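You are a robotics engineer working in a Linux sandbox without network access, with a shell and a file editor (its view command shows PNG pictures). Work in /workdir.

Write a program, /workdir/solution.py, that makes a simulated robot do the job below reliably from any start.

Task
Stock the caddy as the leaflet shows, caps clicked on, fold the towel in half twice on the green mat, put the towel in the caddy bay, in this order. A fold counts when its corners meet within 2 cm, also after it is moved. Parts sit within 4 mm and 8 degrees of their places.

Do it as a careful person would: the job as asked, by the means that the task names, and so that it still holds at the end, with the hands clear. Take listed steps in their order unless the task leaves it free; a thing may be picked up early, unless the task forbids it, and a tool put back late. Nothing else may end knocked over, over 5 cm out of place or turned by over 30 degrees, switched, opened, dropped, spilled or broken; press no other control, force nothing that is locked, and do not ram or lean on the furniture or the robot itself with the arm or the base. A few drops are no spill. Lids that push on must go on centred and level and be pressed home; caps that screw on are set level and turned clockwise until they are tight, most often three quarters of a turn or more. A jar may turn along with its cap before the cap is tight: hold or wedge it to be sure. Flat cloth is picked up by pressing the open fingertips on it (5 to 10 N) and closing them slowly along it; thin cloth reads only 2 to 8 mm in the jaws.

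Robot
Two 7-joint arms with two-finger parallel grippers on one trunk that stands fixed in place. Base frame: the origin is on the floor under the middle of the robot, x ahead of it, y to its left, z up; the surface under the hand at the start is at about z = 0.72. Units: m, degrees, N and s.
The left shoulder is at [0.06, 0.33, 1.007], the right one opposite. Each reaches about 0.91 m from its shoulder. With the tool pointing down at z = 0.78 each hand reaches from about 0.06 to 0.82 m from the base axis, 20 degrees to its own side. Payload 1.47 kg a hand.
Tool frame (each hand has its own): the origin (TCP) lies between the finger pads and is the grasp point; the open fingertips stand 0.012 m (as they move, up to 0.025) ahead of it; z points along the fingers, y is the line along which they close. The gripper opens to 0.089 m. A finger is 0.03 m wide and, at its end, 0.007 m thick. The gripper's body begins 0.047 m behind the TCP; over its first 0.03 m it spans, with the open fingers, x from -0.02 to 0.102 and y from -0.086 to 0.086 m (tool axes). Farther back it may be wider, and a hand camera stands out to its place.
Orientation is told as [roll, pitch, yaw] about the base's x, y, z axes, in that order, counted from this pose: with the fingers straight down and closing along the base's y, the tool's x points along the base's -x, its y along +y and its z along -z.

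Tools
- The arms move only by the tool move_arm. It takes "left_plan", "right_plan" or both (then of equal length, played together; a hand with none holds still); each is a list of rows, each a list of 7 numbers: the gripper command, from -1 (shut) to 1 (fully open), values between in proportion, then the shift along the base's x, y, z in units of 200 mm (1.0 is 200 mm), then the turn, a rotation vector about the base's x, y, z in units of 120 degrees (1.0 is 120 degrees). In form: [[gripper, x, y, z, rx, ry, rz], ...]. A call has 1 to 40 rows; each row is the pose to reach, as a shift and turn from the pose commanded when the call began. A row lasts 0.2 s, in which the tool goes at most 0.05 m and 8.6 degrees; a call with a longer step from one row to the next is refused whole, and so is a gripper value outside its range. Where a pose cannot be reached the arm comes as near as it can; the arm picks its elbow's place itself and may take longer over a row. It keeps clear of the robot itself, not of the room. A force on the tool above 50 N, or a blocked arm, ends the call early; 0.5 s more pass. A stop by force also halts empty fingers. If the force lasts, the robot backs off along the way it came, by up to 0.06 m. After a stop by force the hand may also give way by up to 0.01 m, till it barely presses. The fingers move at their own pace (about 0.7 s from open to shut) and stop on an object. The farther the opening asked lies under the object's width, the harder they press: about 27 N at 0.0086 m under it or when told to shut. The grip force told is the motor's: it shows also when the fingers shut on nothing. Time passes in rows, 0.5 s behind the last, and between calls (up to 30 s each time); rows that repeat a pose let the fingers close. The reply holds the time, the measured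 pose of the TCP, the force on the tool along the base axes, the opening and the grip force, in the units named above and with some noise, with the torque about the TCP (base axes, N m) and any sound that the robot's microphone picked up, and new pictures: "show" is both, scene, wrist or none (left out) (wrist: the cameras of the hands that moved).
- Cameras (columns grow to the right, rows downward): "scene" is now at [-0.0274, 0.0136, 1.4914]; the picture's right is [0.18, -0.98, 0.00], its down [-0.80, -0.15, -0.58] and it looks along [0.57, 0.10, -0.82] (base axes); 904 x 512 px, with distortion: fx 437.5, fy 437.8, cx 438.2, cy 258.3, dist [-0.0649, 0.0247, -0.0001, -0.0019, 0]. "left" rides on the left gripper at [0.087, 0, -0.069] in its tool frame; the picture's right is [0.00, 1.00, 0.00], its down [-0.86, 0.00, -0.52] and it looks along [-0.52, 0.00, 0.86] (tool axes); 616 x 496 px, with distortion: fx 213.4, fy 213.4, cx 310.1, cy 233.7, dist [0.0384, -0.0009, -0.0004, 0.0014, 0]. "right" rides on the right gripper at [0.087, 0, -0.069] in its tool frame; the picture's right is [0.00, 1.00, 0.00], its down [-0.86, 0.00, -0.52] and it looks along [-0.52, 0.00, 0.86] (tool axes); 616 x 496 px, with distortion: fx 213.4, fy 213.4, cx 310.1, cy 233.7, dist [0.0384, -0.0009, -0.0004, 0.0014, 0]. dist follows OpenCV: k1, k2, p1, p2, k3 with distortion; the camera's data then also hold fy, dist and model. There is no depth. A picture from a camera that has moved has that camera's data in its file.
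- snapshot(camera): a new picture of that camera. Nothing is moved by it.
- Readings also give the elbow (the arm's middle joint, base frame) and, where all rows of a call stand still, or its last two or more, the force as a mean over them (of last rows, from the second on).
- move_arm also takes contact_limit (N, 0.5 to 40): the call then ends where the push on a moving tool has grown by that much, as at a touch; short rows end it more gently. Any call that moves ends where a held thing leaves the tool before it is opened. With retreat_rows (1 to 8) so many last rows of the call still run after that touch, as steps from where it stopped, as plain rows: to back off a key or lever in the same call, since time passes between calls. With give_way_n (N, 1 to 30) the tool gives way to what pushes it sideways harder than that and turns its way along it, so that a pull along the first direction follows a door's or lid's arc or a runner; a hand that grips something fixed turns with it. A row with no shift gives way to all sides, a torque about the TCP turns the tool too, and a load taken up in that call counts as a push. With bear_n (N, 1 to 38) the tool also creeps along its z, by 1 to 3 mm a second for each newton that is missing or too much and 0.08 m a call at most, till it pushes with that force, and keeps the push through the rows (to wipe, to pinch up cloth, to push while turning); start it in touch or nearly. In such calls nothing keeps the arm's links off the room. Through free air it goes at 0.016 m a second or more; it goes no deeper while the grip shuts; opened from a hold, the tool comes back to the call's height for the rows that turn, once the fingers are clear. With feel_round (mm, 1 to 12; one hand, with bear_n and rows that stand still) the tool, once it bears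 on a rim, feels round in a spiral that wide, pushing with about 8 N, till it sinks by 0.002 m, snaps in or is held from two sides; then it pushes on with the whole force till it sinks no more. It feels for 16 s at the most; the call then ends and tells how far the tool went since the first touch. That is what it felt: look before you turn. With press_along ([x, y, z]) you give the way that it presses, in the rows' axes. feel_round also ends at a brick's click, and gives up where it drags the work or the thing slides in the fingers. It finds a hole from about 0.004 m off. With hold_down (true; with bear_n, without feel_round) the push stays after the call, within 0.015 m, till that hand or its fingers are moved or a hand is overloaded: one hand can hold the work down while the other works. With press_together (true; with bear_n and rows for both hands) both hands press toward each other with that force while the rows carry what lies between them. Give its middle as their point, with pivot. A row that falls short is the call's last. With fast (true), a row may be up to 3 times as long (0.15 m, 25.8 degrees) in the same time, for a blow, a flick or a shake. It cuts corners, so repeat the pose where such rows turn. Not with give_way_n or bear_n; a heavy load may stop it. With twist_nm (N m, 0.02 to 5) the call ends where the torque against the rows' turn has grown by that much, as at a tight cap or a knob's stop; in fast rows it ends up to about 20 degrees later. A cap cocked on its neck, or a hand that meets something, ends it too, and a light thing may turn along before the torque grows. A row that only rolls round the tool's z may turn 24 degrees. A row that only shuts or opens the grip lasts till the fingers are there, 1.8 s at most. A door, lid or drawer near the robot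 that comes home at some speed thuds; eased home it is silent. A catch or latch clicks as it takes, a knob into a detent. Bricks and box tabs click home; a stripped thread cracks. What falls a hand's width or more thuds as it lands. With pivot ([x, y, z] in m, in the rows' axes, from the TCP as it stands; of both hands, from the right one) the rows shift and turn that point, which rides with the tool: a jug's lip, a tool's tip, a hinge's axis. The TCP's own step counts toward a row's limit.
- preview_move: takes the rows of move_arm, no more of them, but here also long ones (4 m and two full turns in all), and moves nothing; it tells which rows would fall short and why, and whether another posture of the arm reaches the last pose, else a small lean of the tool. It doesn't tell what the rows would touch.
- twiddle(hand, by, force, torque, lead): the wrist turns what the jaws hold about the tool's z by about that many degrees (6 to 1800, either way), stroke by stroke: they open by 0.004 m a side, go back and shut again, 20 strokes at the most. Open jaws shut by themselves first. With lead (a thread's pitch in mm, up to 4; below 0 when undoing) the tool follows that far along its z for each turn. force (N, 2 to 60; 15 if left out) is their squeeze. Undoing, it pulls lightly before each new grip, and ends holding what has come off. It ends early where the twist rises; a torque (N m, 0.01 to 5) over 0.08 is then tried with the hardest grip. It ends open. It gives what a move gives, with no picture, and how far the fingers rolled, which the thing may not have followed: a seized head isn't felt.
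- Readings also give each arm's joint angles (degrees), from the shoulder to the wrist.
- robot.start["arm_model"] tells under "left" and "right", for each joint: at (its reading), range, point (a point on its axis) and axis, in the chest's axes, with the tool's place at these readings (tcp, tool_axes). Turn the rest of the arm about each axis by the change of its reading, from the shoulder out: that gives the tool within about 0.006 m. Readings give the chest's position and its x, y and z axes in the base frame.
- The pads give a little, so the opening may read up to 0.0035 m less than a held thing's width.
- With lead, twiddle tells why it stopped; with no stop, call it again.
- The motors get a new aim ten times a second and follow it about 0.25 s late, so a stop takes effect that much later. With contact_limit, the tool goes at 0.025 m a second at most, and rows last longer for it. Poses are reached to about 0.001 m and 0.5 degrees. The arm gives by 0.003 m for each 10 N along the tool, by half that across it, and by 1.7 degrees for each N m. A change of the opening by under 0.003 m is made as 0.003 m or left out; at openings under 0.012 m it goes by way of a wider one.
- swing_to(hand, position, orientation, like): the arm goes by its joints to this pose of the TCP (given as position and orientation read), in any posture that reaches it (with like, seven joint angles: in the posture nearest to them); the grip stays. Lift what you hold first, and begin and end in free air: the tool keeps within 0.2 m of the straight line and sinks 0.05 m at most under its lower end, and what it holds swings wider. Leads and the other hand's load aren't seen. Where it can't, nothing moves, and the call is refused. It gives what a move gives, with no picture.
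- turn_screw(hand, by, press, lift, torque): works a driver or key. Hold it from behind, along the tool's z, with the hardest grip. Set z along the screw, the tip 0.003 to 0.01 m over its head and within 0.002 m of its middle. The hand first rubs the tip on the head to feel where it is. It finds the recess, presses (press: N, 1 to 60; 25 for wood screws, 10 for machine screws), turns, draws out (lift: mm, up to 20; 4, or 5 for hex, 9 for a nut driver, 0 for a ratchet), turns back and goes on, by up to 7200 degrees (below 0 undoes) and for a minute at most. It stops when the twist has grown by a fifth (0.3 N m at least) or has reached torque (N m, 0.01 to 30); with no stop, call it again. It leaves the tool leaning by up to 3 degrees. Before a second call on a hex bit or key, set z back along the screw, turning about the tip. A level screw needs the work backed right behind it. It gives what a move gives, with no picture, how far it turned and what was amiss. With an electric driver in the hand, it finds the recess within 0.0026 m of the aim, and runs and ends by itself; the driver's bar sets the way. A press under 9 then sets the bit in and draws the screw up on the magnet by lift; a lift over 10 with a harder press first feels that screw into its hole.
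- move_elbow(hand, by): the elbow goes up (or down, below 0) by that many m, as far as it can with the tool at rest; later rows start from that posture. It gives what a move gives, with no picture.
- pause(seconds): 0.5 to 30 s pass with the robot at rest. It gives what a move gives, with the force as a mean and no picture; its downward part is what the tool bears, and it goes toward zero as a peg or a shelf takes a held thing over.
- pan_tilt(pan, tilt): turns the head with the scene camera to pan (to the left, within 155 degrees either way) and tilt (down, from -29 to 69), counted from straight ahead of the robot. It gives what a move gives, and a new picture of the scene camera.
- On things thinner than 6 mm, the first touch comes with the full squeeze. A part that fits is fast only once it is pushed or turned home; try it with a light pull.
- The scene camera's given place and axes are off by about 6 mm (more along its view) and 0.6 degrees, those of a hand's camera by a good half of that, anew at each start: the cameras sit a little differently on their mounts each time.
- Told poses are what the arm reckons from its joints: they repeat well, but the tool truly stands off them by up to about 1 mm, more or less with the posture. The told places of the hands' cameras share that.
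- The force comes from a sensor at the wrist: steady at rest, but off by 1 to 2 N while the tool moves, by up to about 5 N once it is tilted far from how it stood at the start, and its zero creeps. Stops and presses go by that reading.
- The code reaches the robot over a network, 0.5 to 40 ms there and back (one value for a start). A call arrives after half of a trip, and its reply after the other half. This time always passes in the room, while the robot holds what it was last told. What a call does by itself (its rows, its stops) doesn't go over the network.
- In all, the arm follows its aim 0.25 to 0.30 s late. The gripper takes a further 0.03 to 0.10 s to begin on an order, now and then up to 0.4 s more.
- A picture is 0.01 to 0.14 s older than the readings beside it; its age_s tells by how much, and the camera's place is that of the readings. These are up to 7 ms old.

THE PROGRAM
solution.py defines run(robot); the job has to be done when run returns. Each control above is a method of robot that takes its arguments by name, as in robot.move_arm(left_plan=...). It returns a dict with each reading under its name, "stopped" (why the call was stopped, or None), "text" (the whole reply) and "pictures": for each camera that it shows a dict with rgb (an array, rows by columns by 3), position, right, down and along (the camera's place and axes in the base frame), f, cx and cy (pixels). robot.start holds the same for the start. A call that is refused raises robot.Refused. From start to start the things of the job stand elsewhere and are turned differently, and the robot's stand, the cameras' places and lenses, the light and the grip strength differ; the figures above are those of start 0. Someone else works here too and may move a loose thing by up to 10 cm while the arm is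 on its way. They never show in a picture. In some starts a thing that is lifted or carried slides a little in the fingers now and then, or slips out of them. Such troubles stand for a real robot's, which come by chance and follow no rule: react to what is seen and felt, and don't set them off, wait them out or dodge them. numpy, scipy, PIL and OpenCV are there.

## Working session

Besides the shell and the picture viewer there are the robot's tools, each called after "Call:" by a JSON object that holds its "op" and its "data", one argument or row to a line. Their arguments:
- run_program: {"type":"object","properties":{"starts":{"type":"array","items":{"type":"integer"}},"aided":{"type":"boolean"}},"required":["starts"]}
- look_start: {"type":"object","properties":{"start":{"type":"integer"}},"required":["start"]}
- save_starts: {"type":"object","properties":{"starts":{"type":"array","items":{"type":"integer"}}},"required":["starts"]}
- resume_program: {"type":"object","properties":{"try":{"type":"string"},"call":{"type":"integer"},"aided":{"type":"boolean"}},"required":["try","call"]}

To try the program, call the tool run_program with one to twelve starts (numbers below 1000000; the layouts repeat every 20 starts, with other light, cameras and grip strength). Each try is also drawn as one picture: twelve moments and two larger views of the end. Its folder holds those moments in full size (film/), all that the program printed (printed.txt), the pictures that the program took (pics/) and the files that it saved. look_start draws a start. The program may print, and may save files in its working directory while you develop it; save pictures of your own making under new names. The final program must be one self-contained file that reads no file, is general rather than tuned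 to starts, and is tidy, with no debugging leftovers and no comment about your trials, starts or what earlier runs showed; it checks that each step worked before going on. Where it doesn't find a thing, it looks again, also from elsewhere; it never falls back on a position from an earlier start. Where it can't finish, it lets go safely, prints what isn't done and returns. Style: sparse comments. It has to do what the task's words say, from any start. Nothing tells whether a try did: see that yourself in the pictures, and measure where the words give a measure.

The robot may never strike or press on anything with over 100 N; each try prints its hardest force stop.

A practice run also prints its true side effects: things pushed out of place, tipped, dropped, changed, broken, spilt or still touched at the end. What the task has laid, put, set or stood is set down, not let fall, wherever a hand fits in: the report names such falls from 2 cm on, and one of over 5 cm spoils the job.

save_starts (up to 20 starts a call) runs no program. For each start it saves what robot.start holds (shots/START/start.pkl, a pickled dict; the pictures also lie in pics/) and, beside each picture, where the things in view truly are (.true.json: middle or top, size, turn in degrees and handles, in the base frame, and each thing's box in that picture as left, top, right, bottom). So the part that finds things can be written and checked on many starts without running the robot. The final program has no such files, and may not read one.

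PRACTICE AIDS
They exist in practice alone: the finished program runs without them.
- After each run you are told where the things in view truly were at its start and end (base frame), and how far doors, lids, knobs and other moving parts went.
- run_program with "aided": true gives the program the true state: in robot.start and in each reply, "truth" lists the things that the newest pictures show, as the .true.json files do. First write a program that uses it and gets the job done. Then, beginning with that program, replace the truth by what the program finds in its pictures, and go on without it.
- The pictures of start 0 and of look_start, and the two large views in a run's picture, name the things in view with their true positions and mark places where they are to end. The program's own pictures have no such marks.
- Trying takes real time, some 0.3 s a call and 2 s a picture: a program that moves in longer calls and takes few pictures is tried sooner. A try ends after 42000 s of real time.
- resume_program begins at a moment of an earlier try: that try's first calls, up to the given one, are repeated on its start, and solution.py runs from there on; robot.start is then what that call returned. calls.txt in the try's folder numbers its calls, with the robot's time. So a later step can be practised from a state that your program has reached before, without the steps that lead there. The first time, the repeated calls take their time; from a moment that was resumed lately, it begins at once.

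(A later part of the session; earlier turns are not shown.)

```bash
cd /workdir && cat dev/hem.py dev/dbg.py dev/e20.py dev/e22.py dev/e23.py dev/mks.sh
```

```text
HEM = 0.045
def pair(middle, line, span, height, pitch=(0, 45), roll=0):
    """line: direction from right to left hand; both noses along it. roll>0: fingers toward line+90"""
    return {h: (at(middle + side * toward(line) * span / 2, MAT + height + FINGER * abs(toward(p)[1])), line, p, roll) for h, side, p in zip(HANDS, (1, -1), pitch)}

def hem(T, ends, inward, inset=0.012, pitch=(0, 45), roll=5, gap=0.06, enter=True, depth=HEM):
    a, H = T.arms, T.hands
    line = heading(ends['left'] - ends['right'])
    way = inward * toward(line + 90)
    pts = {h: ends[h] - side * toward(line) * (inset + FINGER * toward(p)[0]) for h, side, p in zip(HANDS, (1, -1), pitch)}
    span = np.linalg.norm(pts['left'] - pts['right'])
    middle = (pts['left'] + pts['right']) / 2 + (depth - gap / 2) * way
    if enter:
        for h, st in pair(middle, line, span + 0.1, 0.2, pitch).items():
            H.enter(h, *st[:3])
    T.both([pair(middle, line, span, z, pitch, inward * roll) for z in (0.04, 0.004)], gap=gap, step=0.02)
    press = {'bear_n': 5, 'press_along': [0, 0, -1]}
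    a.play({h: [(*a.aim[h], gap)] * 5 for h in HANDS}, **press)
    for h in HANDS: brief(a, h, 'touch')
    a.play({h: [(a.aim[h][0] + at(way * (gap - g) / 2, 0), a.aim[h][1], g) for g in np.linspace(gap, 0.016, 10)[1:]] for h in HANDS}, **press)
    corners(a, 'right')
    a.play({h: [(a.aim[h][0] + 0.005 * UP, a.aim[h][1], g) for g in (0.016, 0.016, 0)] for h in HANDS})
    H.go({h: [(H.tip(h) + 0.02 * UP,)] for h in HANDS}, step=0.015)
    for h in HANDS: brief(a, h, 'up')
    corners(a, 'right')
    return (H.tip('left') + H.tip('right'))[:2] / 2, line, span

def quad(T, axis):
    points = T.seen()
    return [{h: cloth_tip(points, axis + 180 * k + (1 - 2 * k) * 45 * side)[0] for h, side in zip(HANDS, (1, -1))} for k in (0, 1)]

def clear_can(T):
    a, H = T.arms, T.hands
    H.enter('right', [0.42, 0.004, 0.95], 0)
    H.go({'right': [(np.array([0.42, 0.004, 0.815]),)]}, gap=0.085)
    H.go({'right': [(np.array([0.42, 0.004, 0.815]),)]}, gap=0.04)
    H.go({'right': [(np.array([0.42, 0.004, 0.95]),), (np.array([0.721, -0.2453, 0.95]),), (np.array([0.721, -0.2453, 0.86]),)]})
    H.go({'right': [(np.array([0.721, -0.2453, 0.821]),)]}, contact_limit=5)
    H.go({'right': [(H.tip('right'),)]}, gap=0.085)
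    H.go({'right': [(np.array([0.721, -0.2453, 0.97]),)]})

def comb(T, middle, line, span, way, pitch, height, reach, gap=0.04):
    a = T.arms
    a.play({h: [(*a.aim[h], gap)] for h in HANDS})
    T.both([pair(middle, line, span, height + 0.004, pitch), pair(middle + reach * way, line, span, height, pitch)], step=0.01)

# ---- dev only
import pickle, time
def note(a, h, tag=''):
    r = a.reply
    keep = [l[:170] for l in r['text'].split('\n') if not l.startswith(('left_', 'right_', 'chest', 'head', 'time', 'left joints', 'right joints', 'stopped in row'))]
    log(tag, "t", r['time_s'], f"{r[h + '_position']} {r[h + '_orientation']} F{r[h + '_force']} o{r[h + '_opening']} g{r[h + '_grip_force']} q{[round(v) for v in r[h + '_joint angles']]}", 'STOP' if r['stopped'] else '', keep or '')
def truth(r):
    return {t['name']: t for t in r.get('truth', [])}
def tw(r):
    t = truth(r).get('towel')
    if t:
        c = np.array(t['own_corners'])
        log("   towel", t['own_corners'], 'open', t['lies_open'], 'top', t['top_z'], 'sides', np.round(np.linalg.norm(c - np.roll(c, 1, 0), axis=1), 3))
        return c
def brief(a, h, tag):
    r = a.reply
    log(f"{tag} {h[0]} t{r['time_s']} z{r[h+'_position'][2]} F{r[h+'_force']} o{r[h+'_opening']} g{r[h+'_grip_force']}", [l[:110] for l in r['text'].split('\n') if not l.startswith(('left_', 'right_', 'chest', 'head', 'time', 'left joints', 'right joints', 'stops so'))] or '')
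def park(a, h):
    a.swing(h, np.array([0.3, a.chain[h].side * 0.55, 1.05]), attitude(180), -20)
def corners(a, cam='scene'):
    return tw(a.robot.snapshot(camera=cam))
MODEL = {'left': {'at': [31.41, -6.32, -2.9, 120.87, -0.37, 65.41, -151.31], 'range': [[-175.0, 175.0], [-116.0, 118.0], [-175.0, 175.0], [-3.0, 181.0], [-175.0, 175.0], [-95.0, 178.0], [-175.0, 175.0]], 'point': [[0.06, 0.33, 0.0], [0.06, 0.33, 0.0], [0.0325, 0.3468, 0.2912], [0.0783, 0.3219, 0.297], [0.3801, 0.1574, 0.2251], [0.3801, 0.1574, 0.2251], [0.4469, 0.1209, 0.1281]], 'axis': [[0.0, 0.0, -1.0], [0.5212, 0.8534, 0.0], [0.0939, -0.0573, -0.9939], [0.4777, 0.8785, -0.0056], [-0.7979, 0.4365, 0.4157], [0.48, 0.8773, 0.0002], [-0.0005, 0.0, 1.0]], 'slides': [False, False, False, False, False, False, False], 'tcp': [0.4469, 0.1209, -0.0217], 'tool_axes': [[-1.0, 0.0, -0.0005], [0.0, 1.0, 0.0], [0.0005, 0.0, -1.0]]}, 'right': {'at': [80.16, -31.32, -48.12, 124.14, -23.24, 78.9, -138.75], 'range': [[-175.0, 175.0], [-116.0, 118.0], [-175.0, 175.0], [-3.0, 181.0], [-175.0, 175.0], [-95.0, 178.0], [-175.0, 175.0]], 'point': [[0.06, -0.33, 0.0], [0.06, -0.33, 0.0], [0.034, -0.4801, 0.2503], [0.0776, -0.4573, 0.2685], [0.3607, -0.2496, 0.2726], [0.3607, -0.2496, 0.2726], [0.4179, -0.1995, 0.1756]], 'axis': [[0.0, 0.0, 1.0], [-0.9853, 0.171, 0.0], [-0.0889, -0.5122, 0.8543], [-0.5489, 0.7408, 0.3871], [0.7378, 0.6471, -0.1922], [-0.6594, 0.7518, -0.0002], [0.0003, 0.0, -1.0]], 'slides': [False, False, False, False, False, False, False], 'tcp': [0.4179, -0.1995, 0.0258], 'tool_axes': [[-1.0, -0.0001, -0.0003], [-0.0001, 1.0, 0.0], [0.0003, 0.0, -1.0]]}}
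LOG = []
def log(*args):
    with open('log.txt', 'a') as f: print(*args, file=f)
def resumed(robot):
    robot.start.setdefault('arm_model', MODEL)
    a = Arms(robot)
    for h in HANDS:
        a.gap[h] = 0 if a.opening(h) < 0.012 else a.opening(h)
    return a
def hands_resumed(a):
    H = Hands(a)
    for h in HANDS:
        r = a.aim[h][1]; nose = wrap(split(r)[1] + 180)
        f = lambda v: (r.inv() * lean(v[2], v[0] + 90) * attitude(v[0] + 180, v[1])).as_rotvec()
        H.bearing[h] = tuple(optimize.least_squares(f, [nose, 0, 0]).x.round(1))
    return H

_play = Arms.play
def _logged(self, ways, **options):
    ok = _play(self, ways, **options)
    if not ok and 'as much as was asked' not in self.reply['text'] or 'thud' in self.reply['text']: log('   !!', self.reply['time_s'], [l[:200] for l in self.reply['text'].split('\n') if not l.startswith(('left_', 'right_', 'chest', 'head', 'time', 'left joints', 'right joints', 'stops so'))], [[round(v) for v in self.reply[h + '_joint angles']] for h in ways])
    return ok
Arms.play = _logged
_swing = Arms.swing
def _swung(self, hand, pos, rot, elbow=0.0):
    ok = _swing(self, hand, pos, rot, elbow)
    if not ok: log('   !! swing failed', hand, np.round(pos, 3), rot.as_euler('xyz', degrees=True).round())
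    return ok
Arms.swing = _swung

NAMES={'air duster can':'can','wipes pot':'pot','blue spray bottle':'blue bottle','green spray bottle':'green bottle','swab tube':'swab tube','keyboard brush':'brush','label remover bottle':'remover','blue spray cap':'blue cap','green spray cap':'green cap','red spray cap':'red cap','teal pot lid':'lid'}
TRUE = {}
SHOTS = []
def _look(self, camera):
    r = dict(self.robot.snapshot(camera=camera), time_s=self.reply.get('time_s', 0))
    for n, t in truth(r).items():
        n = NAMES.get(n, n); old = TRUE.get(n)
        if old and 'centre' in t and n != 'towel' and np.linalg.norm(np.subtract(t['centre'], old['centre'])) > 0.004 and n != TRUE.get('held'):
            log('  ## MOVED', n, old['centre'], '->', t['centre'], 'tilt', t.get('tilt'), 'yaw', old['yaw'], t['yaw'], 'between', old['t'], r['time_s'])
        TRUE[n] = dict(t, t=r['time_s'])
    TRUE['now'] = r['time_s']
    p = r['pictures'][camera]
    SHOTS.append(dict(camera=camera, t=r['time_s'], fix=self.fix[camera].copy(), truth=truth(r), gap=self.opening(camera) if camera in HANDS else None,
                      pose={h: (self.pose(h)[0], self.pose(h)[1].as_matrix()) for h in HANDS}))
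    pickle.dump(SHOTS, open('shots.pkl', 'wb'))
    return View(p, self.fix[camera], self.opening(camera) if camera in HANDS else None)
Arms.look = _look
def off(body):
    t = TRUE.get(body.name)
    if not t: return 'no truth'
    e = (body.point(body.shape.height / 2) - t['centre']) * 1000
    return f"[{e[0]:.1f} {e[1]:.1f} {e[2]:.1f} tilt {t['tilt']}{'' if t['t'] == TRUE['now'] else ' OLD'}]"

_pick = Stocker.pick
def _picked(self, body, *args):
    TRUE['held'] = None
    _pick(self, body, *args)
    TRUE['held'] = body.name
Stocker.pick = _picked

def spread_of(a, tag, cam='scene'):
    t = truth(a.robot.snapshot(camera=cam)).get('towel')
    if not t: return log(tag, 'no towel')
    c = np.array(t['own_corners']); d = c[:, None] - c[None]
    log(tag, 'mean', c.mean(0).round(3), 'rel', ((c - c.mean(0)) * 1000).round().astype(int).tolist(), 'max xy %.0f 3d %.0f' % (1000 * np.linalg.norm(d[..., :2], axis=2).max(), 1000 * np.linalg.norm(d, axis=2).max()), 'open', t['lies_open'], 'top', t['top_z'], 'o', a.opening('left'), a.opening('right'))
    return c
def start2(robot):
    a = resumed(robot); T = Towel(a); H = T.hands = hands_resumed(a)
    T.mat = Mat(0.5603, 0.2494, 0, 0.46, 0.40)
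    a.fix.update(scene=np.array([0.0047, -0.0034, 0.0051, -0.0057, -0.0015, -0.0062]), left=np.array([0.0003, -0.0017, -0.0097, -0.0023, 0.006, 0.0031]), right=np.array([-0.0016, -0.0012, 0.0016, 0.0023, -0.0071, 0.0023]))
    return a, T, H

HEM = 0.045
def pair(middle, line, span, height, pitch=(0, 45), roll=0):
    """line: direction from right to left hand; both noses along it. roll>0: fingers toward line+90"""
    return {h: (at(middle + side * toward(line) * span / 2, MAT + height + FINGER * abs(toward(p)[1])), line, p, roll) for h, side, p in zip(HANDS, (1, -1), pitch)}

def hem(T, ends, inward, inset=0.012, pitch=(0, 45), roll=5, gap=0.06, enter=True, depth=HEM):
    a, H = T.arms, T.hands
    line = heading(ends['left'] - ends['right'])
    way = inward * toward(line + 90)
    pts = {h: ends[h] - side * toward(line) * (inset + FINGER * toward(p)[0]) for h, side, p in zip(HANDS, (1, -1), pitch)}
    span = np.linalg.norm(pts['left'] - pts['right'])
    middle = (pts['left'] + pts['right']) / 2 + (depth - gap / 2) * way
    if enter:
        for h, st in pair(middle, line, span + 0.1, 0.2, pitch).items():
            H.enter(h, *st[:3])
    T.both([pair(middle, line, span, z, pitch, inward * roll) for z in (0.04, 0.004)], gap=gap, step=0.02)
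    press = {'bear_n': 5, 'press_along': [0, 0, -1]}
    a.play({h: [(*a.aim[h], gap)] * 5 for h in HANDS}, **press)
    for h in HANDS: brief(a, h, 'touch')
    a.play({h: [(a.aim[h][0] + at(way * (gap - g) / 2, 0), a.aim[h][1], g) for g in np.linspace(gap, 0.016, 10)[1:]] for h in HANDS}, **press)
    corners(a, 'right')
    a.play({h: [(a.aim[h][0] + 0.005 * UP, a.aim[h][1], g) for g in (0.016, 0.016, 0)] for h in HANDS})
    H.go({h: [(H.tip(h) + 0.02 * UP,)] for h in HANDS}, step=0.015)
    for h in HANDS: brief(a, h, 'up')
    corners(a, 'right')
    return (H.tip('left') + H.tip('right'))[:2] / 2, line, span

def quad(T, axis):
    points = T.seen()
    return [{h: cloth_tip(points, axis + 180 * k + (1 - 2 * k) * 45 * side)[0] for h, side in zip(HANDS, (1, -1))} for k in (0, 1)]

def clear_can(T):
    a, H = T.arms, T.hands
    H.enter('right', [0.42, 0.004, 0.95], 0)
    H.go({'right': [(np.array([0.42, 0.004, 0.815]),)]}, gap=0.085)
    H.go({'right': [(np.array([0.42, 0.004, 0.815]),)]}, gap=0.04)
    H.go({'right': [(np.array([0.42, 0.004, 0.95]),), (np.array([0.721, -0.2453, 0.95]),), (np.array([0.721, -0.2453, 0.86]),)]})
    H.go({'right': [(np.array([0.721, -0.2453, 0.821]),)]}, contact_limit=5)
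    H.go({'right': [(H.tip('right'),)]}, gap=0.085)
    H.go({'right': [(np.array([0.721, -0.2453, 0.97]),)]})

def run(robot):
    a, T, H = start2(robot)
    ends, goal = quad(T, ACROSS); log(ends, goal)
    clear_can(T)
    middle, line, span = hem(T, ends, 1)
    shift = middle - (ends['left'] + ends['right']) / 2
    line2 = heading(goal['left'] - goal['right'])
    end = (goal['left'] + goal['right']) / 2 + (shift @ toward(line)) * toward(line2) - HEM * toward(line2 + 90)
    R = np.linalg.norm(end - middle) / 2
    T.both([pair(middle + (end - middle) * (1 - math.cos(t)) / 2, line + (line2 - line) * t / math.pi, span, 0.015 + 0.85 * R * math.sin(t)) for t in np.radians([30, 50, 70, 90, 110, 130, 150, 170])], step=0.02)
    spread_of(a, 'placed', 'right')
    a.play({h: [(*a.aim[h], 0.03)] for h in HANDS})
    spread_of(a, 'open', 'right')
    a.play({h: [(*a.aim[h], 0.07)] for h in HANDS})
    spread_of(a, 'wide', 'right')
    H.go({h: [(H.tip(h) + at(side * back * toward(line), up),) for back, up in ((0.01, 0.03), (0.04, 0.15))] for h, side in zip(HANDS, (1, -1))}, step=0.02)
    spread_of(a, 'free', 'right')
    for h in HANDS: H.park(h)
    spread_of(a, 'parked')

HEM = 0.045
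def pair(middle, line, span, height, pitch=(0, 45), roll=0):
    """line: direction from right to left hand; both noses along it. roll>0: fingers toward line+90"""
    return {h: (at(middle + side * toward(line) * span / 2, MAT + height + FINGER * abs(toward(p)[1])), line, p, roll) for h, side, p in zip(HANDS, (1, -1), pitch)}

def hem(T, ends, inward, inset=0.012, pitch=(0, 45), roll=5, gap=0.06, enter=True, depth=HEM):
    a, H = T.arms, T.hands
    line = heading(ends['left'] - ends['right'])
    way = inward * toward(line + 90)
    pts = {h: ends[h] - side * toward(line) * (inset + FINGER * toward(p)[0]) for h, side, p in zip(HANDS, (1, -1), pitch)}
    span = np.linalg.norm(pts['left'] - pts['right'])
    middle = (pts['left'] + pts['right']) / 2 + (depth - gap / 2) * way
    if enter:
        for h, st in pair(middle, line, span + 0.1, 0.2, pitch).items():
            H.enter(h, *st[:3])
    T.both([pair(middle, line, span, z, pitch, inward * roll) for z in (0.04, 0.004)], gap=gap, step=0.02)
    press = {'bear_n': 5, 'press_along': [0, 0, -1]}
    a.play({h: [(*a.aim[h], gap)] * 5 for h in HANDS}, **press)
    for h in HANDS: brief(a, h, 'touch')
    a.play({h: [(a.aim[h][0] + at(way * (gap - g) / 2, 0), a.aim[h][1], g) for g in np.linspace(gap, 0.016, 10)[1:]] for h in HANDS}, **press)
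    corners(a, 'right')
    a.play({h: [(a.aim[h][0] + 0.005 * UP, a.aim[h][1], g) for g in (0.016, 0.016, 0)] for h in HANDS})
    H.go({h: [(H.tip(h) + 0.02 * UP,)] for h in HANDS}, step=0.015)
    for h in HANDS: brief(a, h, 'up')
    corners(a, 'right')
    return (H.tip('left') + H.tip('right'))[:2] / 2, line, span

def quad(T, axis):
    points = T.seen()
    return [{h: cloth_tip(points, axis + 180 * k + (1 - 2 * k) * 45 * side)[0] for h, side in zip(HANDS, (1, -1))} for k in (0, 1)]

def clear_can(T):
    a, H = T.arms, T.hands
    H.enter('right', [0.42, 0.004, 0.95], 0)
    H.go({'right': [(np.array([0.42, 0.004, 0.815]),)]}, gap=0.085)
    H.go({'right': [(np.array([0.42, 0.004, 0.815]),)]}, gap=0.04)
    H.go({'right': [(np.array([0.42, 0.004, 0.95]),), (np.array([0.721, -0.2453, 0.95]),), (np.array([0.721, -0.2453, 0.86]),)]})
    H.go({'right': [(np.array([0.721, -0.2453, 0.821]),)]}, contact_limit=5)
    H.go({'right': [(H.tip('right'),)]}, gap=0.085)
    H.go({'right': [(np.array([0.721, -0.2453, 0.97]),)]})

def comb(T, middle, line, span, way, pitch, height, reach, gap=0.04):
    a = T.arms
    a.play({h: [(*a.aim[h], gap)] for h in HANDS})
    T.both([pair(middle, line, span, height + 0.004, pitch), pair(middle + reach * way, line, span, height, pitch)], step=0.01)

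def run(robot):
    a, T, H = start2(robot)
    line = heading(H.tip('left') - H.tip('right'))
    middle, span = (H.tip('left') + H.tip('right'))[:2] / 2, T.span()
    way = toward(line + 90)
    T.both([pair(middle - 0.01 * way, line, span, 0.025)], step=0.01)
    comb(T, middle - 0.01 * way, line, span, way, (0, 45), 0.012, 0.095)
    spread_of(a, 'combed', 'right')
    P = (-25, 20)
    T.both([pair(middle + 0.085 * way, line, span, 0.06), pair(middle + 0.02 * way, line, span + 0.04, 0.08, P)], step=0.02, gap=0.06)
    spread_of(a, 'free', 'right')
    points = T.seen('right', middle - 0.03 * way, 0.16)
    ends = {h: cloth_tip(points, line - 90 - 45 * side)[0] for h, side in zip(HANDS, (1, -1))}
    log(ends)
    middle, line, span = hem(T, ends, -1, pitch=P, enter=False, roll=7)
    spread_of(a, 'held', 'right')
    way = toward(line - 90)
    bay = np.array([0.649, -0.106])
    Q = (-25, 0)
    T.both([pair(middle + 0.04 * way, line, span, 0.1, P), pair(middle + 0.09 * way, line, span, 0.2, P),
            pair(bay + [0.06, 0.12], 80, span, 0.2, Q), pair(bay + [0.09, 0], 90, span, 0.16, Q)], step=0.03)
    corners(a); corners(a, 'right')
    T.both([pair(bay + [u, 0], 90, span, z, Q) for u, z in ((0.09, 0.125), (0.07, 0.1), (0.02, 0.055), (-0.01, 0.022))], step=0.015)
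    spread_of(a, 'laid', 'right')
    a.play({h: [(a.aim[h][0] - [g / 2, 0, 0], a.aim[h][1], g) for g in np.linspace(0.01, 0.03, 4)] for h in HANDS})
    spread_of(a, 'open', 'right')
    T.both([pair(bay + [-0.08, 0], 90, span, 0.017, Q)], step=0.01)
    spread_of(a, 'combed', 'right')
    T.both([pair(bay + [-0.08, 0], 90, span, 0.1, Q), pair(bay + [-0.1, 0.05], 90, span + 0.1, 0.25, Q)])
    spread_of(a, 'free', 'right')
    for h in HANDS: H.park(h)
    spread_of(a, 'parked')

HEM = 0.045
def pair(middle, line, span, height, pitch=(0, 45), roll=0):
    """line: direction from right to left hand; both noses along it. roll>0: fingers toward line+90"""
    return {h: (at(middle + side * toward(line) * span / 2, MAT + height + FINGER * abs(toward(p)[1])), line, p, roll) for h, side, p in zip(HANDS, (1, -1), pitch)}

def hem(T, ends, inward, inset=0.012, pitch=(0, 45), roll=5, gap=0.06, enter=True, depth=HEM):
    a, H = T.arms, T.hands
    line = heading(ends['left'] - ends['right'])
    way = inward * toward(line + 90)
    pts = {h: ends[h] - side * toward(line) * (inset + FINGER * toward(p)[0]) for h, side, p in zip(HANDS, (1, -1), pitch)}
    span = np.linalg.norm(pts['left'] - pts['right'])
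    middle = (pts['left'] + pts['right']) / 2 + (depth - gap / 2) * way
    if enter:
        for h, st in pair(middle, line, span + 0.1, 0.2, pitch).items():
            H.enter(h, *st[:3])
    T.both([pair(middle, line, span, z, pitch, inward * roll) for z in (0.04, 0.004)], gap=gap, step=0.02)
    press = {'bear_n': 5, 'press_along': [0, 0, -1]}
    a.play({h: [(*a.aim[h], gap)] * 5 for h in HANDS}, **press)
    for h in HANDS: brief(a, h, 'touch')
    a.play({h: [(a.aim[h][0] + at(way * (gap - g) / 2, 0), a.aim[h][1], g) for g in np.linspace(gap, 0.016, 10)[1:]] for h in HANDS}, **press)
    corners(a, 'right')
    a.play({h: [(a.aim[h][0] + 0.005 * UP, a.aim[h][1], g) for g in (0.016, 0.016, 0)] for h in HANDS})
    H.go({h: [(H.tip(h) + 0.02 * UP,)] for h in HANDS}, step=0.015)
    for h in HANDS: brief(a, h, 'up')
    corners(a, 'right')
    return (H.tip('left') + H.tip('right'))[:2] / 2, line, span

def quad(T, axis):
    points = T.seen()
    return [{h: cloth_tip(points, axis + 180 * k + (1 - 2 * k) * 45 * side)[0] for h, side in zip(HANDS, (1, -1))} for k in (0, 1)]

def clear_can(T):
    a, H = T.arms, T.hands
    H.enter('right', [0.42, 0.004, 0.95], 0)
    H.go({'right': [(np.array([0.42, 0.004, 0.815]),)]}, gap=0.085)
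    H.go({'right': [(np.array([0.42, 0.004, 0.815]),)]}, gap=0.04)
    H.go({'right': [(np.array([0.42, 0.004, 0.95]),), (np.array([0.721, -0.2453, 0.95]),), (np.array([0.721, -0.2453, 0.86]),)]})
    H.go({'right': [(np.array([0.721, -0.2453, 0.821]),)]}, contact_limit=5)
    H.go({'right': [(H.tip('right'),)]}, gap=0.085)
    H.go({'right': [(np.array([0.721, -0.2453, 0.97]),)]})

def comb(T, middle, line, span, way, pitch, height, reach, gap=0.04):
    a = T.arms
    a.play({h: [(*a.aim[h], gap)] for h in HANDS})
    T.both([pair(middle, line, span, height + 0.004, pitch), pair(middle + reach * way, line, span, height, pitch)], step=0.01)

def run(robot):
    a, T, H = start2(robot)
    line = heading(H.tip('left') - H.tip('right'))
    middle, span = (H.tip('left') + H.tip('right'))[:2] / 2, T.span()
    way = toward(line + 90)
    comb(T, middle, line, span, way, (0, 45), 0.015, 0.095)
    c = spread_of(a, 'combed', 'right')
    T.both([pair(middle + 0.095 * way, line, span, 0.06)], step=0.02, gap=0)
    spot = np.array([0.507, 0.405]) - 0.012 * way - 0.012 * toward(line)
    H.go({'left': [(at(spot, MAT + 0.05),), (at(spot, MAT + 0.01),)]}, step=0.02)
    a.play({'left': [(*a.aim['left'], 0)] * 15}, bear_n=18)
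    brief(a, 'left', 'pat')
    spread_of(a, 'pat', 'right')
    H.go({'left': [(at(spot, MAT + 0.05),)]}, step=0.02)
    spread_of(a, 'patted', 'right')
    P = (-15, 20)
    T.both([pair(middle - 0.08 * way, line, span + 0.04, 0.08, P)], step=0.03, gap=0.06)
    points = T.seen('right', middle - 0.03 * way, 0.16)
    ends = {h: cloth_tip(points, line + 90 + 45 * side)[0] for h, side in zip(HANDS, (1, -1))}
    log(ends)
    middle, line, span = hem(T, ends, 1, pitch=P, enter=False, roll=10)
    spread_of(a, 'held', 'right')
    way = toward(line + 90)
    bay = np.array([0.649, -0.106])
    Q = (-25, 0)
    T.both([pair(middle + 0.03 * way, line, span, 0.1, P), pair(middle + 0.05 * way, line, span, 0.2, P),
            pair(bay + [0.06, 0.12], 80, span, 0.2, Q), pair(bay + [0.1, 0], 90, span, 0.17, Q)], step=0.03)
    spread_of(a, 'hang')
    T.both([pair(bay + [u, 0], 90, span, z, Q) for u, z in ((0.1, 0.14), (0.07, 0.115), (0.01, 0.06), (-0.025, 0.022), (-0.04, 0.022))], step=0.015)
    spread_of(a, 'laid', 'right')
    a.play({h: [(*a.aim[h], 0.03)] for h in HANDS})
    spread_of(a, 'open', 'right')
    T.both([pair(bay + [-0.083, 0], 90, span, 0.019, Q)], step=0.01)
    spread_of(a, 'combed', 'right')
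    T.both([pair(bay + [-0.08, 0], 90, span, 0.1, Q), pair(bay + [-0.1, 0.05], 90, span + 0.1, 0.25, Q)])
    spread_of(a, 'free', 'right')
    for h in HANDS: H.park(h)
    spread_of(a, 'parked')
#!/bin/bash
# experiment with all sources: mks.sh dev/eN.py
cd /workdir; dev/mk.sh src/[0-8]*.py dev/dbg.py "$@"; python3 -m pyflakes solution.py 2>/dev/null | head; date
```

```bash
cd /workdir && cat src/20_caddy.py src/35_grips.py
```

```text
# ---------------------------------------------------------------- the caddy

# Caddy axes: u toward the row of large holes, v toward the bay. Holes as (u, v, radius), after the leaflet.
HOLES = {
    'can': (0.072, -0.0693, 0.0277), 'pot': (0.072, -0.1395, 0.0267),
    'blue bottle': (0.0, -0.0693, 0.0207), 'green bottle': (0.0, -0.1395, 0.0207),
    'swab tube': (-0.0701, -0.0571, 0.0155), 'brush': (-0.0701, -0.1032, 0.0135), 'remover': (-0.0701, -0.1493, 0.0155),
}
CADDY_HALF = np.array([0.116, 0.175])
CADDY_TOP = TABLE + 0.036
CADDY_FLOOR = TABLE + 0.005
PLATE = np.array([0.0, -0.104])
BAY = np.array([0.0, 0.070])
BAY_HALF = np.array([0.111, 0.1])


class Caddy:
    def __init__(self, x, y, yaw):
        self.xy, self.yaw = np.array([x, y], float), float(yaw)

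    def world(self, uv):
        return self.xy + np.asarray(uv, float) @ turn2(self.yaw).T

    def local(self, xy):
        return (np.asarray(xy, float) - self.xy) @ turn2(self.yaw)

    def hole(self, name):
        return self.world(HOLES[name][:2])

    def ground(self, xy):
        """The height of what a thing at these places rests on."""
        uv = self.local(xy)
        sunk = (np.abs(uv - BAY) < BAY_HALF).all(-1)
        return np.where((np.abs(uv) > CADDY_HALF).any(-1), TABLE, np.where(sunk, CADDY_FLOOR, CADDY_TOP))


def lifted(xy, z):
    return np.concatenate([xy, np.broadcast_to(z, xy.shape[:-1])[..., None]], -1)


def level_grid(centre, half, cell, z):
    xs, ys = (np.arange(c - h, c + h + cell / 2, cell) for c, h in zip(centre, np.broadcast_to(half, 2)))
    return lifted(np.stack(np.meshgrid(xs, ys, indexing='ij'), -1), z)


def log_grey(view, blur=0.7):
    return np.log(cv2.GaussianBlur(view.rgb.astype(np.float32).mean(2), (0, 0), blur) + 6)


def spot_caddy(view, centre, half, yaws):
    """Match the pattern of holes in a picture; returns the caddy and the match (up to 1)."""
    cell = 0.002
    grid = level_grid(centre, np.add(half, 0.14), cell, CADDY_TOP)
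    image = view.sample(log_grey(view), grid, 5.5)
    patch = level_grid((0, 0), 0.14, cell, 0)[..., :2]
    best = (-1.0, None)
    for yaw in yaws:
        uv = patch @ turn2(yaw) + PLATE
        plate = ((np.abs(uv[..., 0]) < 0.109) & (np.abs(uv[..., 1] - PLATE[1]) < 0.066)).astype(np.float32)
        depth = np.max([1 - (np.hypot(uv[..., 0] - u, uv[..., 1] - v) / r) ** 4 for u, v, r in HOLES.values()], 0)
        shape = -np.clip(depth, 0, 1).astype(np.float32)
        shape = (shape - (shape * plate).sum() / plate.sum()) * plate
        total, squares = (cv2.matchTemplate(power, plate, cv2.TM_CCORR) for power in (image - 4, (image - 4) ** 2))
        spread = np.maximum(squares - total ** 2 / plate.sum(), 0.01 * plate.sum())
        match = cv2.matchTemplate(image - 4, shape, cv2.TM_CCORR) / np.sqrt(spread * (shape ** 2).sum())
        i, j = np.unravel_index(match.argmax(), match.shape)
        if match[i, j] > best[0]:
            middle = grid[i + len(patch) // 2, j + len(patch) // 2, :2]
            best = (float(match[i, j]), Caddy(*(middle - turn2(yaw) @ PLATE), yaw))
    return best[1], best[0]


def peak_offsets(response, offsets):
    """Where each row of responses peaks, between samples, and how high."""
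    index = np.clip(response.argmax(1), 1, response.shape[1] - 2)
    before, top, after = (response[np.arange(len(response)), index + k] for k in (-1, 0, 1))
    shift = np.clip(0.5 * (before - after) / np.minimum(before - 2 * top + after, -1e-9), -1, 1)
    return offsets[index] + shift * (offsets[1] - offsets[0]), np.where(np.abs(shift) < 1, top, 0)


def hole_rims(view, caddy, names, reach):
    """Pixels on the rims of the named holes, each with its hole's (u, v, radius)."""
    grey = log_grey(view)
    ring = np.array([toward(a) for a in range(0, 360, 8)])
    offsets = np.linspace(-reach, reach, 25)
    pixels, holes = [np.zeros((0, 2))], [np.zeros((0, 3))]
    for name in names:
        centre, radius = caddy.hole(name), HOLES[name][2]
        inner, outer = (view.sample(grey, lifted(centre + ring[:, None] * (radius + offsets + d)[:, None], CADDY_TOP), 9)
                        for d in (-0.0006, 0.0006))
        offset, strength = peak_offsets(outer - inner, offsets)
        rim = view.project(lifted(centre + ring * (radius + offset)[:, None], CADDY_TOP))
        keep = (strength > 0.06) & (np.maximum(inner, outer).max(1) < 8) & in_sight(view, rim)
        pixels.append(rim[keep])
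        holes.append(np.tile(HOLES[name], (keep.sum(), 1)))
    return np.vstack(pixels), np.vstack(holes)


def in_sight(view, pixels):
    """Whether pixels lie in the picture and, for a hand camera, clear of the hand."""
    height, width = view.rgb.shape[:2]
    x, y = ((pixels - view.centre) / view.f).transpose(-1, *range(pixels.ndim - 1))
    inside = (pixels[..., 0] > 2) & (pixels[..., 0] < width - 3) & (pixels[..., 1] > 2) & (pixels[..., 1] < height - 3)
    if view.gap is None:
        return inside
    inner = (view.gap / 2 - 0.003) / 0.132
    between = (np.abs(x) < inner) & (y < 0.78)
    beside = y < 0.08 + 0.5 * (np.abs(x) - inner - 0.2).clip(0, 1)
    return inside & (between | beside)


def fit_caddy(views, caddy, names, calibrate=False):
    """Refine the caddy's pose on hole rims, and with calibrate the camera's mounting error too.

    Returns the caddy, the mounting error and the share of rim points that agree."""
    state = np.r_[caddy.xy, math.radians(caddy.yaw), views[0].fix]
    prior, free = state.copy(), 9 if calibrate else 3
    spread = np.array([0.02, 0.02, 0.1, 0.004, 0.004, 0.004, 0.007, 0.007, 0.007])

    def unpack(values):
        full = np.r_[values, state[free:]]
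        return Caddy(full[0], full[1], math.degrees(full[2])), [view.with_fix(full[3:]) for view in views]

    def misfit(values, rims):
        caddy, fixed = unpack(values)
        errors = [np.linalg.norm(caddy.local(view.on_level(pixels, CADDY_TOP)[:, :2]) - holes[:, :2], axis=1) - holes[:, 2]
                  for view, (pixels, holes) in zip(fixed, rims) if len(pixels)]
        return np.concatenate([*errors, (values - prior[:free]) / spread[:free] * 0.0005])

    share = 0.0
    for reach in (0.008, 0.005, 0.0025, 0.0015):
        caddy, fixed = unpack(state[:free])
        rims = [hole_rims(view, caddy, names, reach) for view in fixed]
        state[:free] = optimize.least_squares(misfit, state[:free], args=(rims,), loss='cauchy', f_scale=reach / 5,
                                              x_scale=spread[:free], max_nfev=20).x
        share = (np.abs(misfit(state[:free], rims)[:-free]) < 0.0007).sum() / (45 * len(names) * len(views))
    return unpack(state[:free])[0], state[3:], share



# ---------------------------------------------------------------- choosing grips

# Heights over a part's foot at which the fingers may end, best first.
GRIPS = {'can': (0.09, 0.102), 'pot': (0.04, 0.052), 'blue bottle': (0.042, 0.056), 'green bottle': (0.042, 0.056),
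         'remover': (0.037, 0.042), 'swab tube': (0.042, 0.058), 'brush': (0.038, 0.058), 'lid': (0.003,),
         'red cap': (0.005, 0.013), 'blue cap': (0.005, 0.013), 'green cap': (0.005, 0.013)}


def finger_reach(gap):
    return math.sqrt(0.05 ** 2 - ((gap - 0.02) / 2) ** 2) - 0.0245


def tool_axes(rot):
    return rot.as_matrix() @ TOOL_AT_REST


def hand_points(gap):
    """Points on the surface of a hand, in tool axes: (fingers, everything else)."""
    tip = finger_reach(gap)
    fingers = [(x, side * (gap / 2 + thick), tip - back) for side in (-1, 1) for x in np.linspace(-0.015, 0.015, 5)
               for back, thick in ((0, 0), (0, 0.007), (0.01, 0.013), (0.02, 0.013), (0.032, 0.013), (0.045, 0.013))]
    elbow = [np.interp(gap, (0, 0.026, 0.05, 0.066, 0.089), values) for values in
             ((0.052, 0.063, 0.074, 0.08, 0.088), (-0.04, -0.047, -0.053, -0.06, -0.071))]
    link = [*np.linspace((gap / 2 + 0.013, tip - 0.03), elbow, 7), *np.linspace(elbow, (0.051, -0.1), 4)[1:]]
    rest = [(x, side * y, z) for y, z in link for side in (-1, 1) for x in (-0.007, 0.007)]
    rest += [(x, y, -0.047) for x in np.linspace(-0.022, 0.022, 5) for y in np.linspace(-0.051, 0.051, 9)]
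    rest += [(side * np.interp(-z, (0.047, 0.11), (0.022, 0.036)), y, z) for side in (-1, 1)
             for y in np.linspace(-0.051, 0.051, 7) for z in np.arange(-0.062, -0.16, -0.015)]
    rest += [(*(0.045 * toward(a)), z) for a in range(0, 360, 30) for z in np.arange(-0.17, -0.27, -0.02)]
    rest += [(x, y, z) for x, z in ((0.05, -0.085), (0.065, -0.08), (0.078, -0.074), (0.09, -0.068), (0.1, -0.068),
                                    (0.111, -0.075), (0.111, -0.09), (0.1, -0.105)) for y in (-0.017, 0, 0.017)]
    return np.array(fingers), np.array(rest)


def room_for(points, bodies, caddy):
    """Least distance of each set of points from the bodies, the caddy and the leaflet that stands behind it."""
    uv = caddy.local(points[..., :2])
    outside = np.linalg.norm(np.maximum(np.abs(uv) - CADDY_HALF, 0), axis=-1)
    inside = np.clip((BAY_HALF - np.abs(uv - BAY)).min(-1), 0, np.maximum(points[..., 2] - CADDY_FLOOR, 0) * 5)
    room = np.hypot(outside + inside, np.maximum(points[..., 2] - CADDY_TOP, 0) * 2)
    room = np.minimum(room, np.minimum(caddy.xy[0] + 0.2 - points[..., 0], (points[..., 2] - TABLE) * 5))
    middle = points.reshape(-1, 3).mean(0)
    for body in bodies:
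        if np.linalg.norm(body.foot[:2] - middle[:2]) < 0.33:
            room = np.minimum(room, body_distance(points, body))
    return room.min(-1)


class Grip:
    """How a part is held: at a pitch to the fingers, which end at a height over its foot and reach depth past its axis."""

    def __init__(self, name, pitch, low, depth=0.012):
        c, s = toward(pitch)
        self.name, self.pitch, self.width = name, pitch, 2 * SHAPES[name].radius
        self.axis = np.array([s, 0, -c])
        height = low + 0.015 * abs(s) + depth * abs(c)
        if abs(pitch) > 60:
            height = SHAPES[name].height - height if abs(pitch) > 100 else SHAPES[name].height * 0.45
        self.foot = np.array([0, 0, finger_reach(self.width) - depth]) - height * self.axis

    def body(self, pos, rot):
        return Body(self.name, pos + tool_axes(rot) @ self.foot, tool_axes(rot) @ self.axis)

    def pose(self, body, spin, rise=0.0):
        """The hand's pose on a body, turned by spin about its axis."""
        tip = unit(np.cross(UP, body.axis + [1e-9, 0, 0])) * math.acos(np.clip(body.axis[2], -1, 1))
        rot = Rot.from_rotvec(tip) * attitude(spin, self.pitch)
        return body.foot - tool_axes(rot) @ self.foot + rise * UP, rot

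    def rooms(self, body, spins, play, bodies, caddy):
        """The hand's clearance at each spin, with the fingers open by play a side."""
        fingers, rest = hand_points(self.width + 2 * play)
        rooms = np.zeros(len(spins))
        poses = [(pos, tool_axes(rot)) for pos, rot in (self.pose(body, spin) for spin in spins)]
        usable = [k for k, (_, axes) in enumerate(poses) if abs(axes[2, 1]) < 0.27 and axes[2, 2] < -0.45]
        if usable and body_distance(rest, Body(self.name, self.foot, self.axis)).min() > 0.004:
            points = np.array([poses[k][0] + np.vstack([fingers, rest]) @ poses[k][1].T for k in usable])
            rooms[usable] = room_for(points, bodies, caddy)
        return rooms
```

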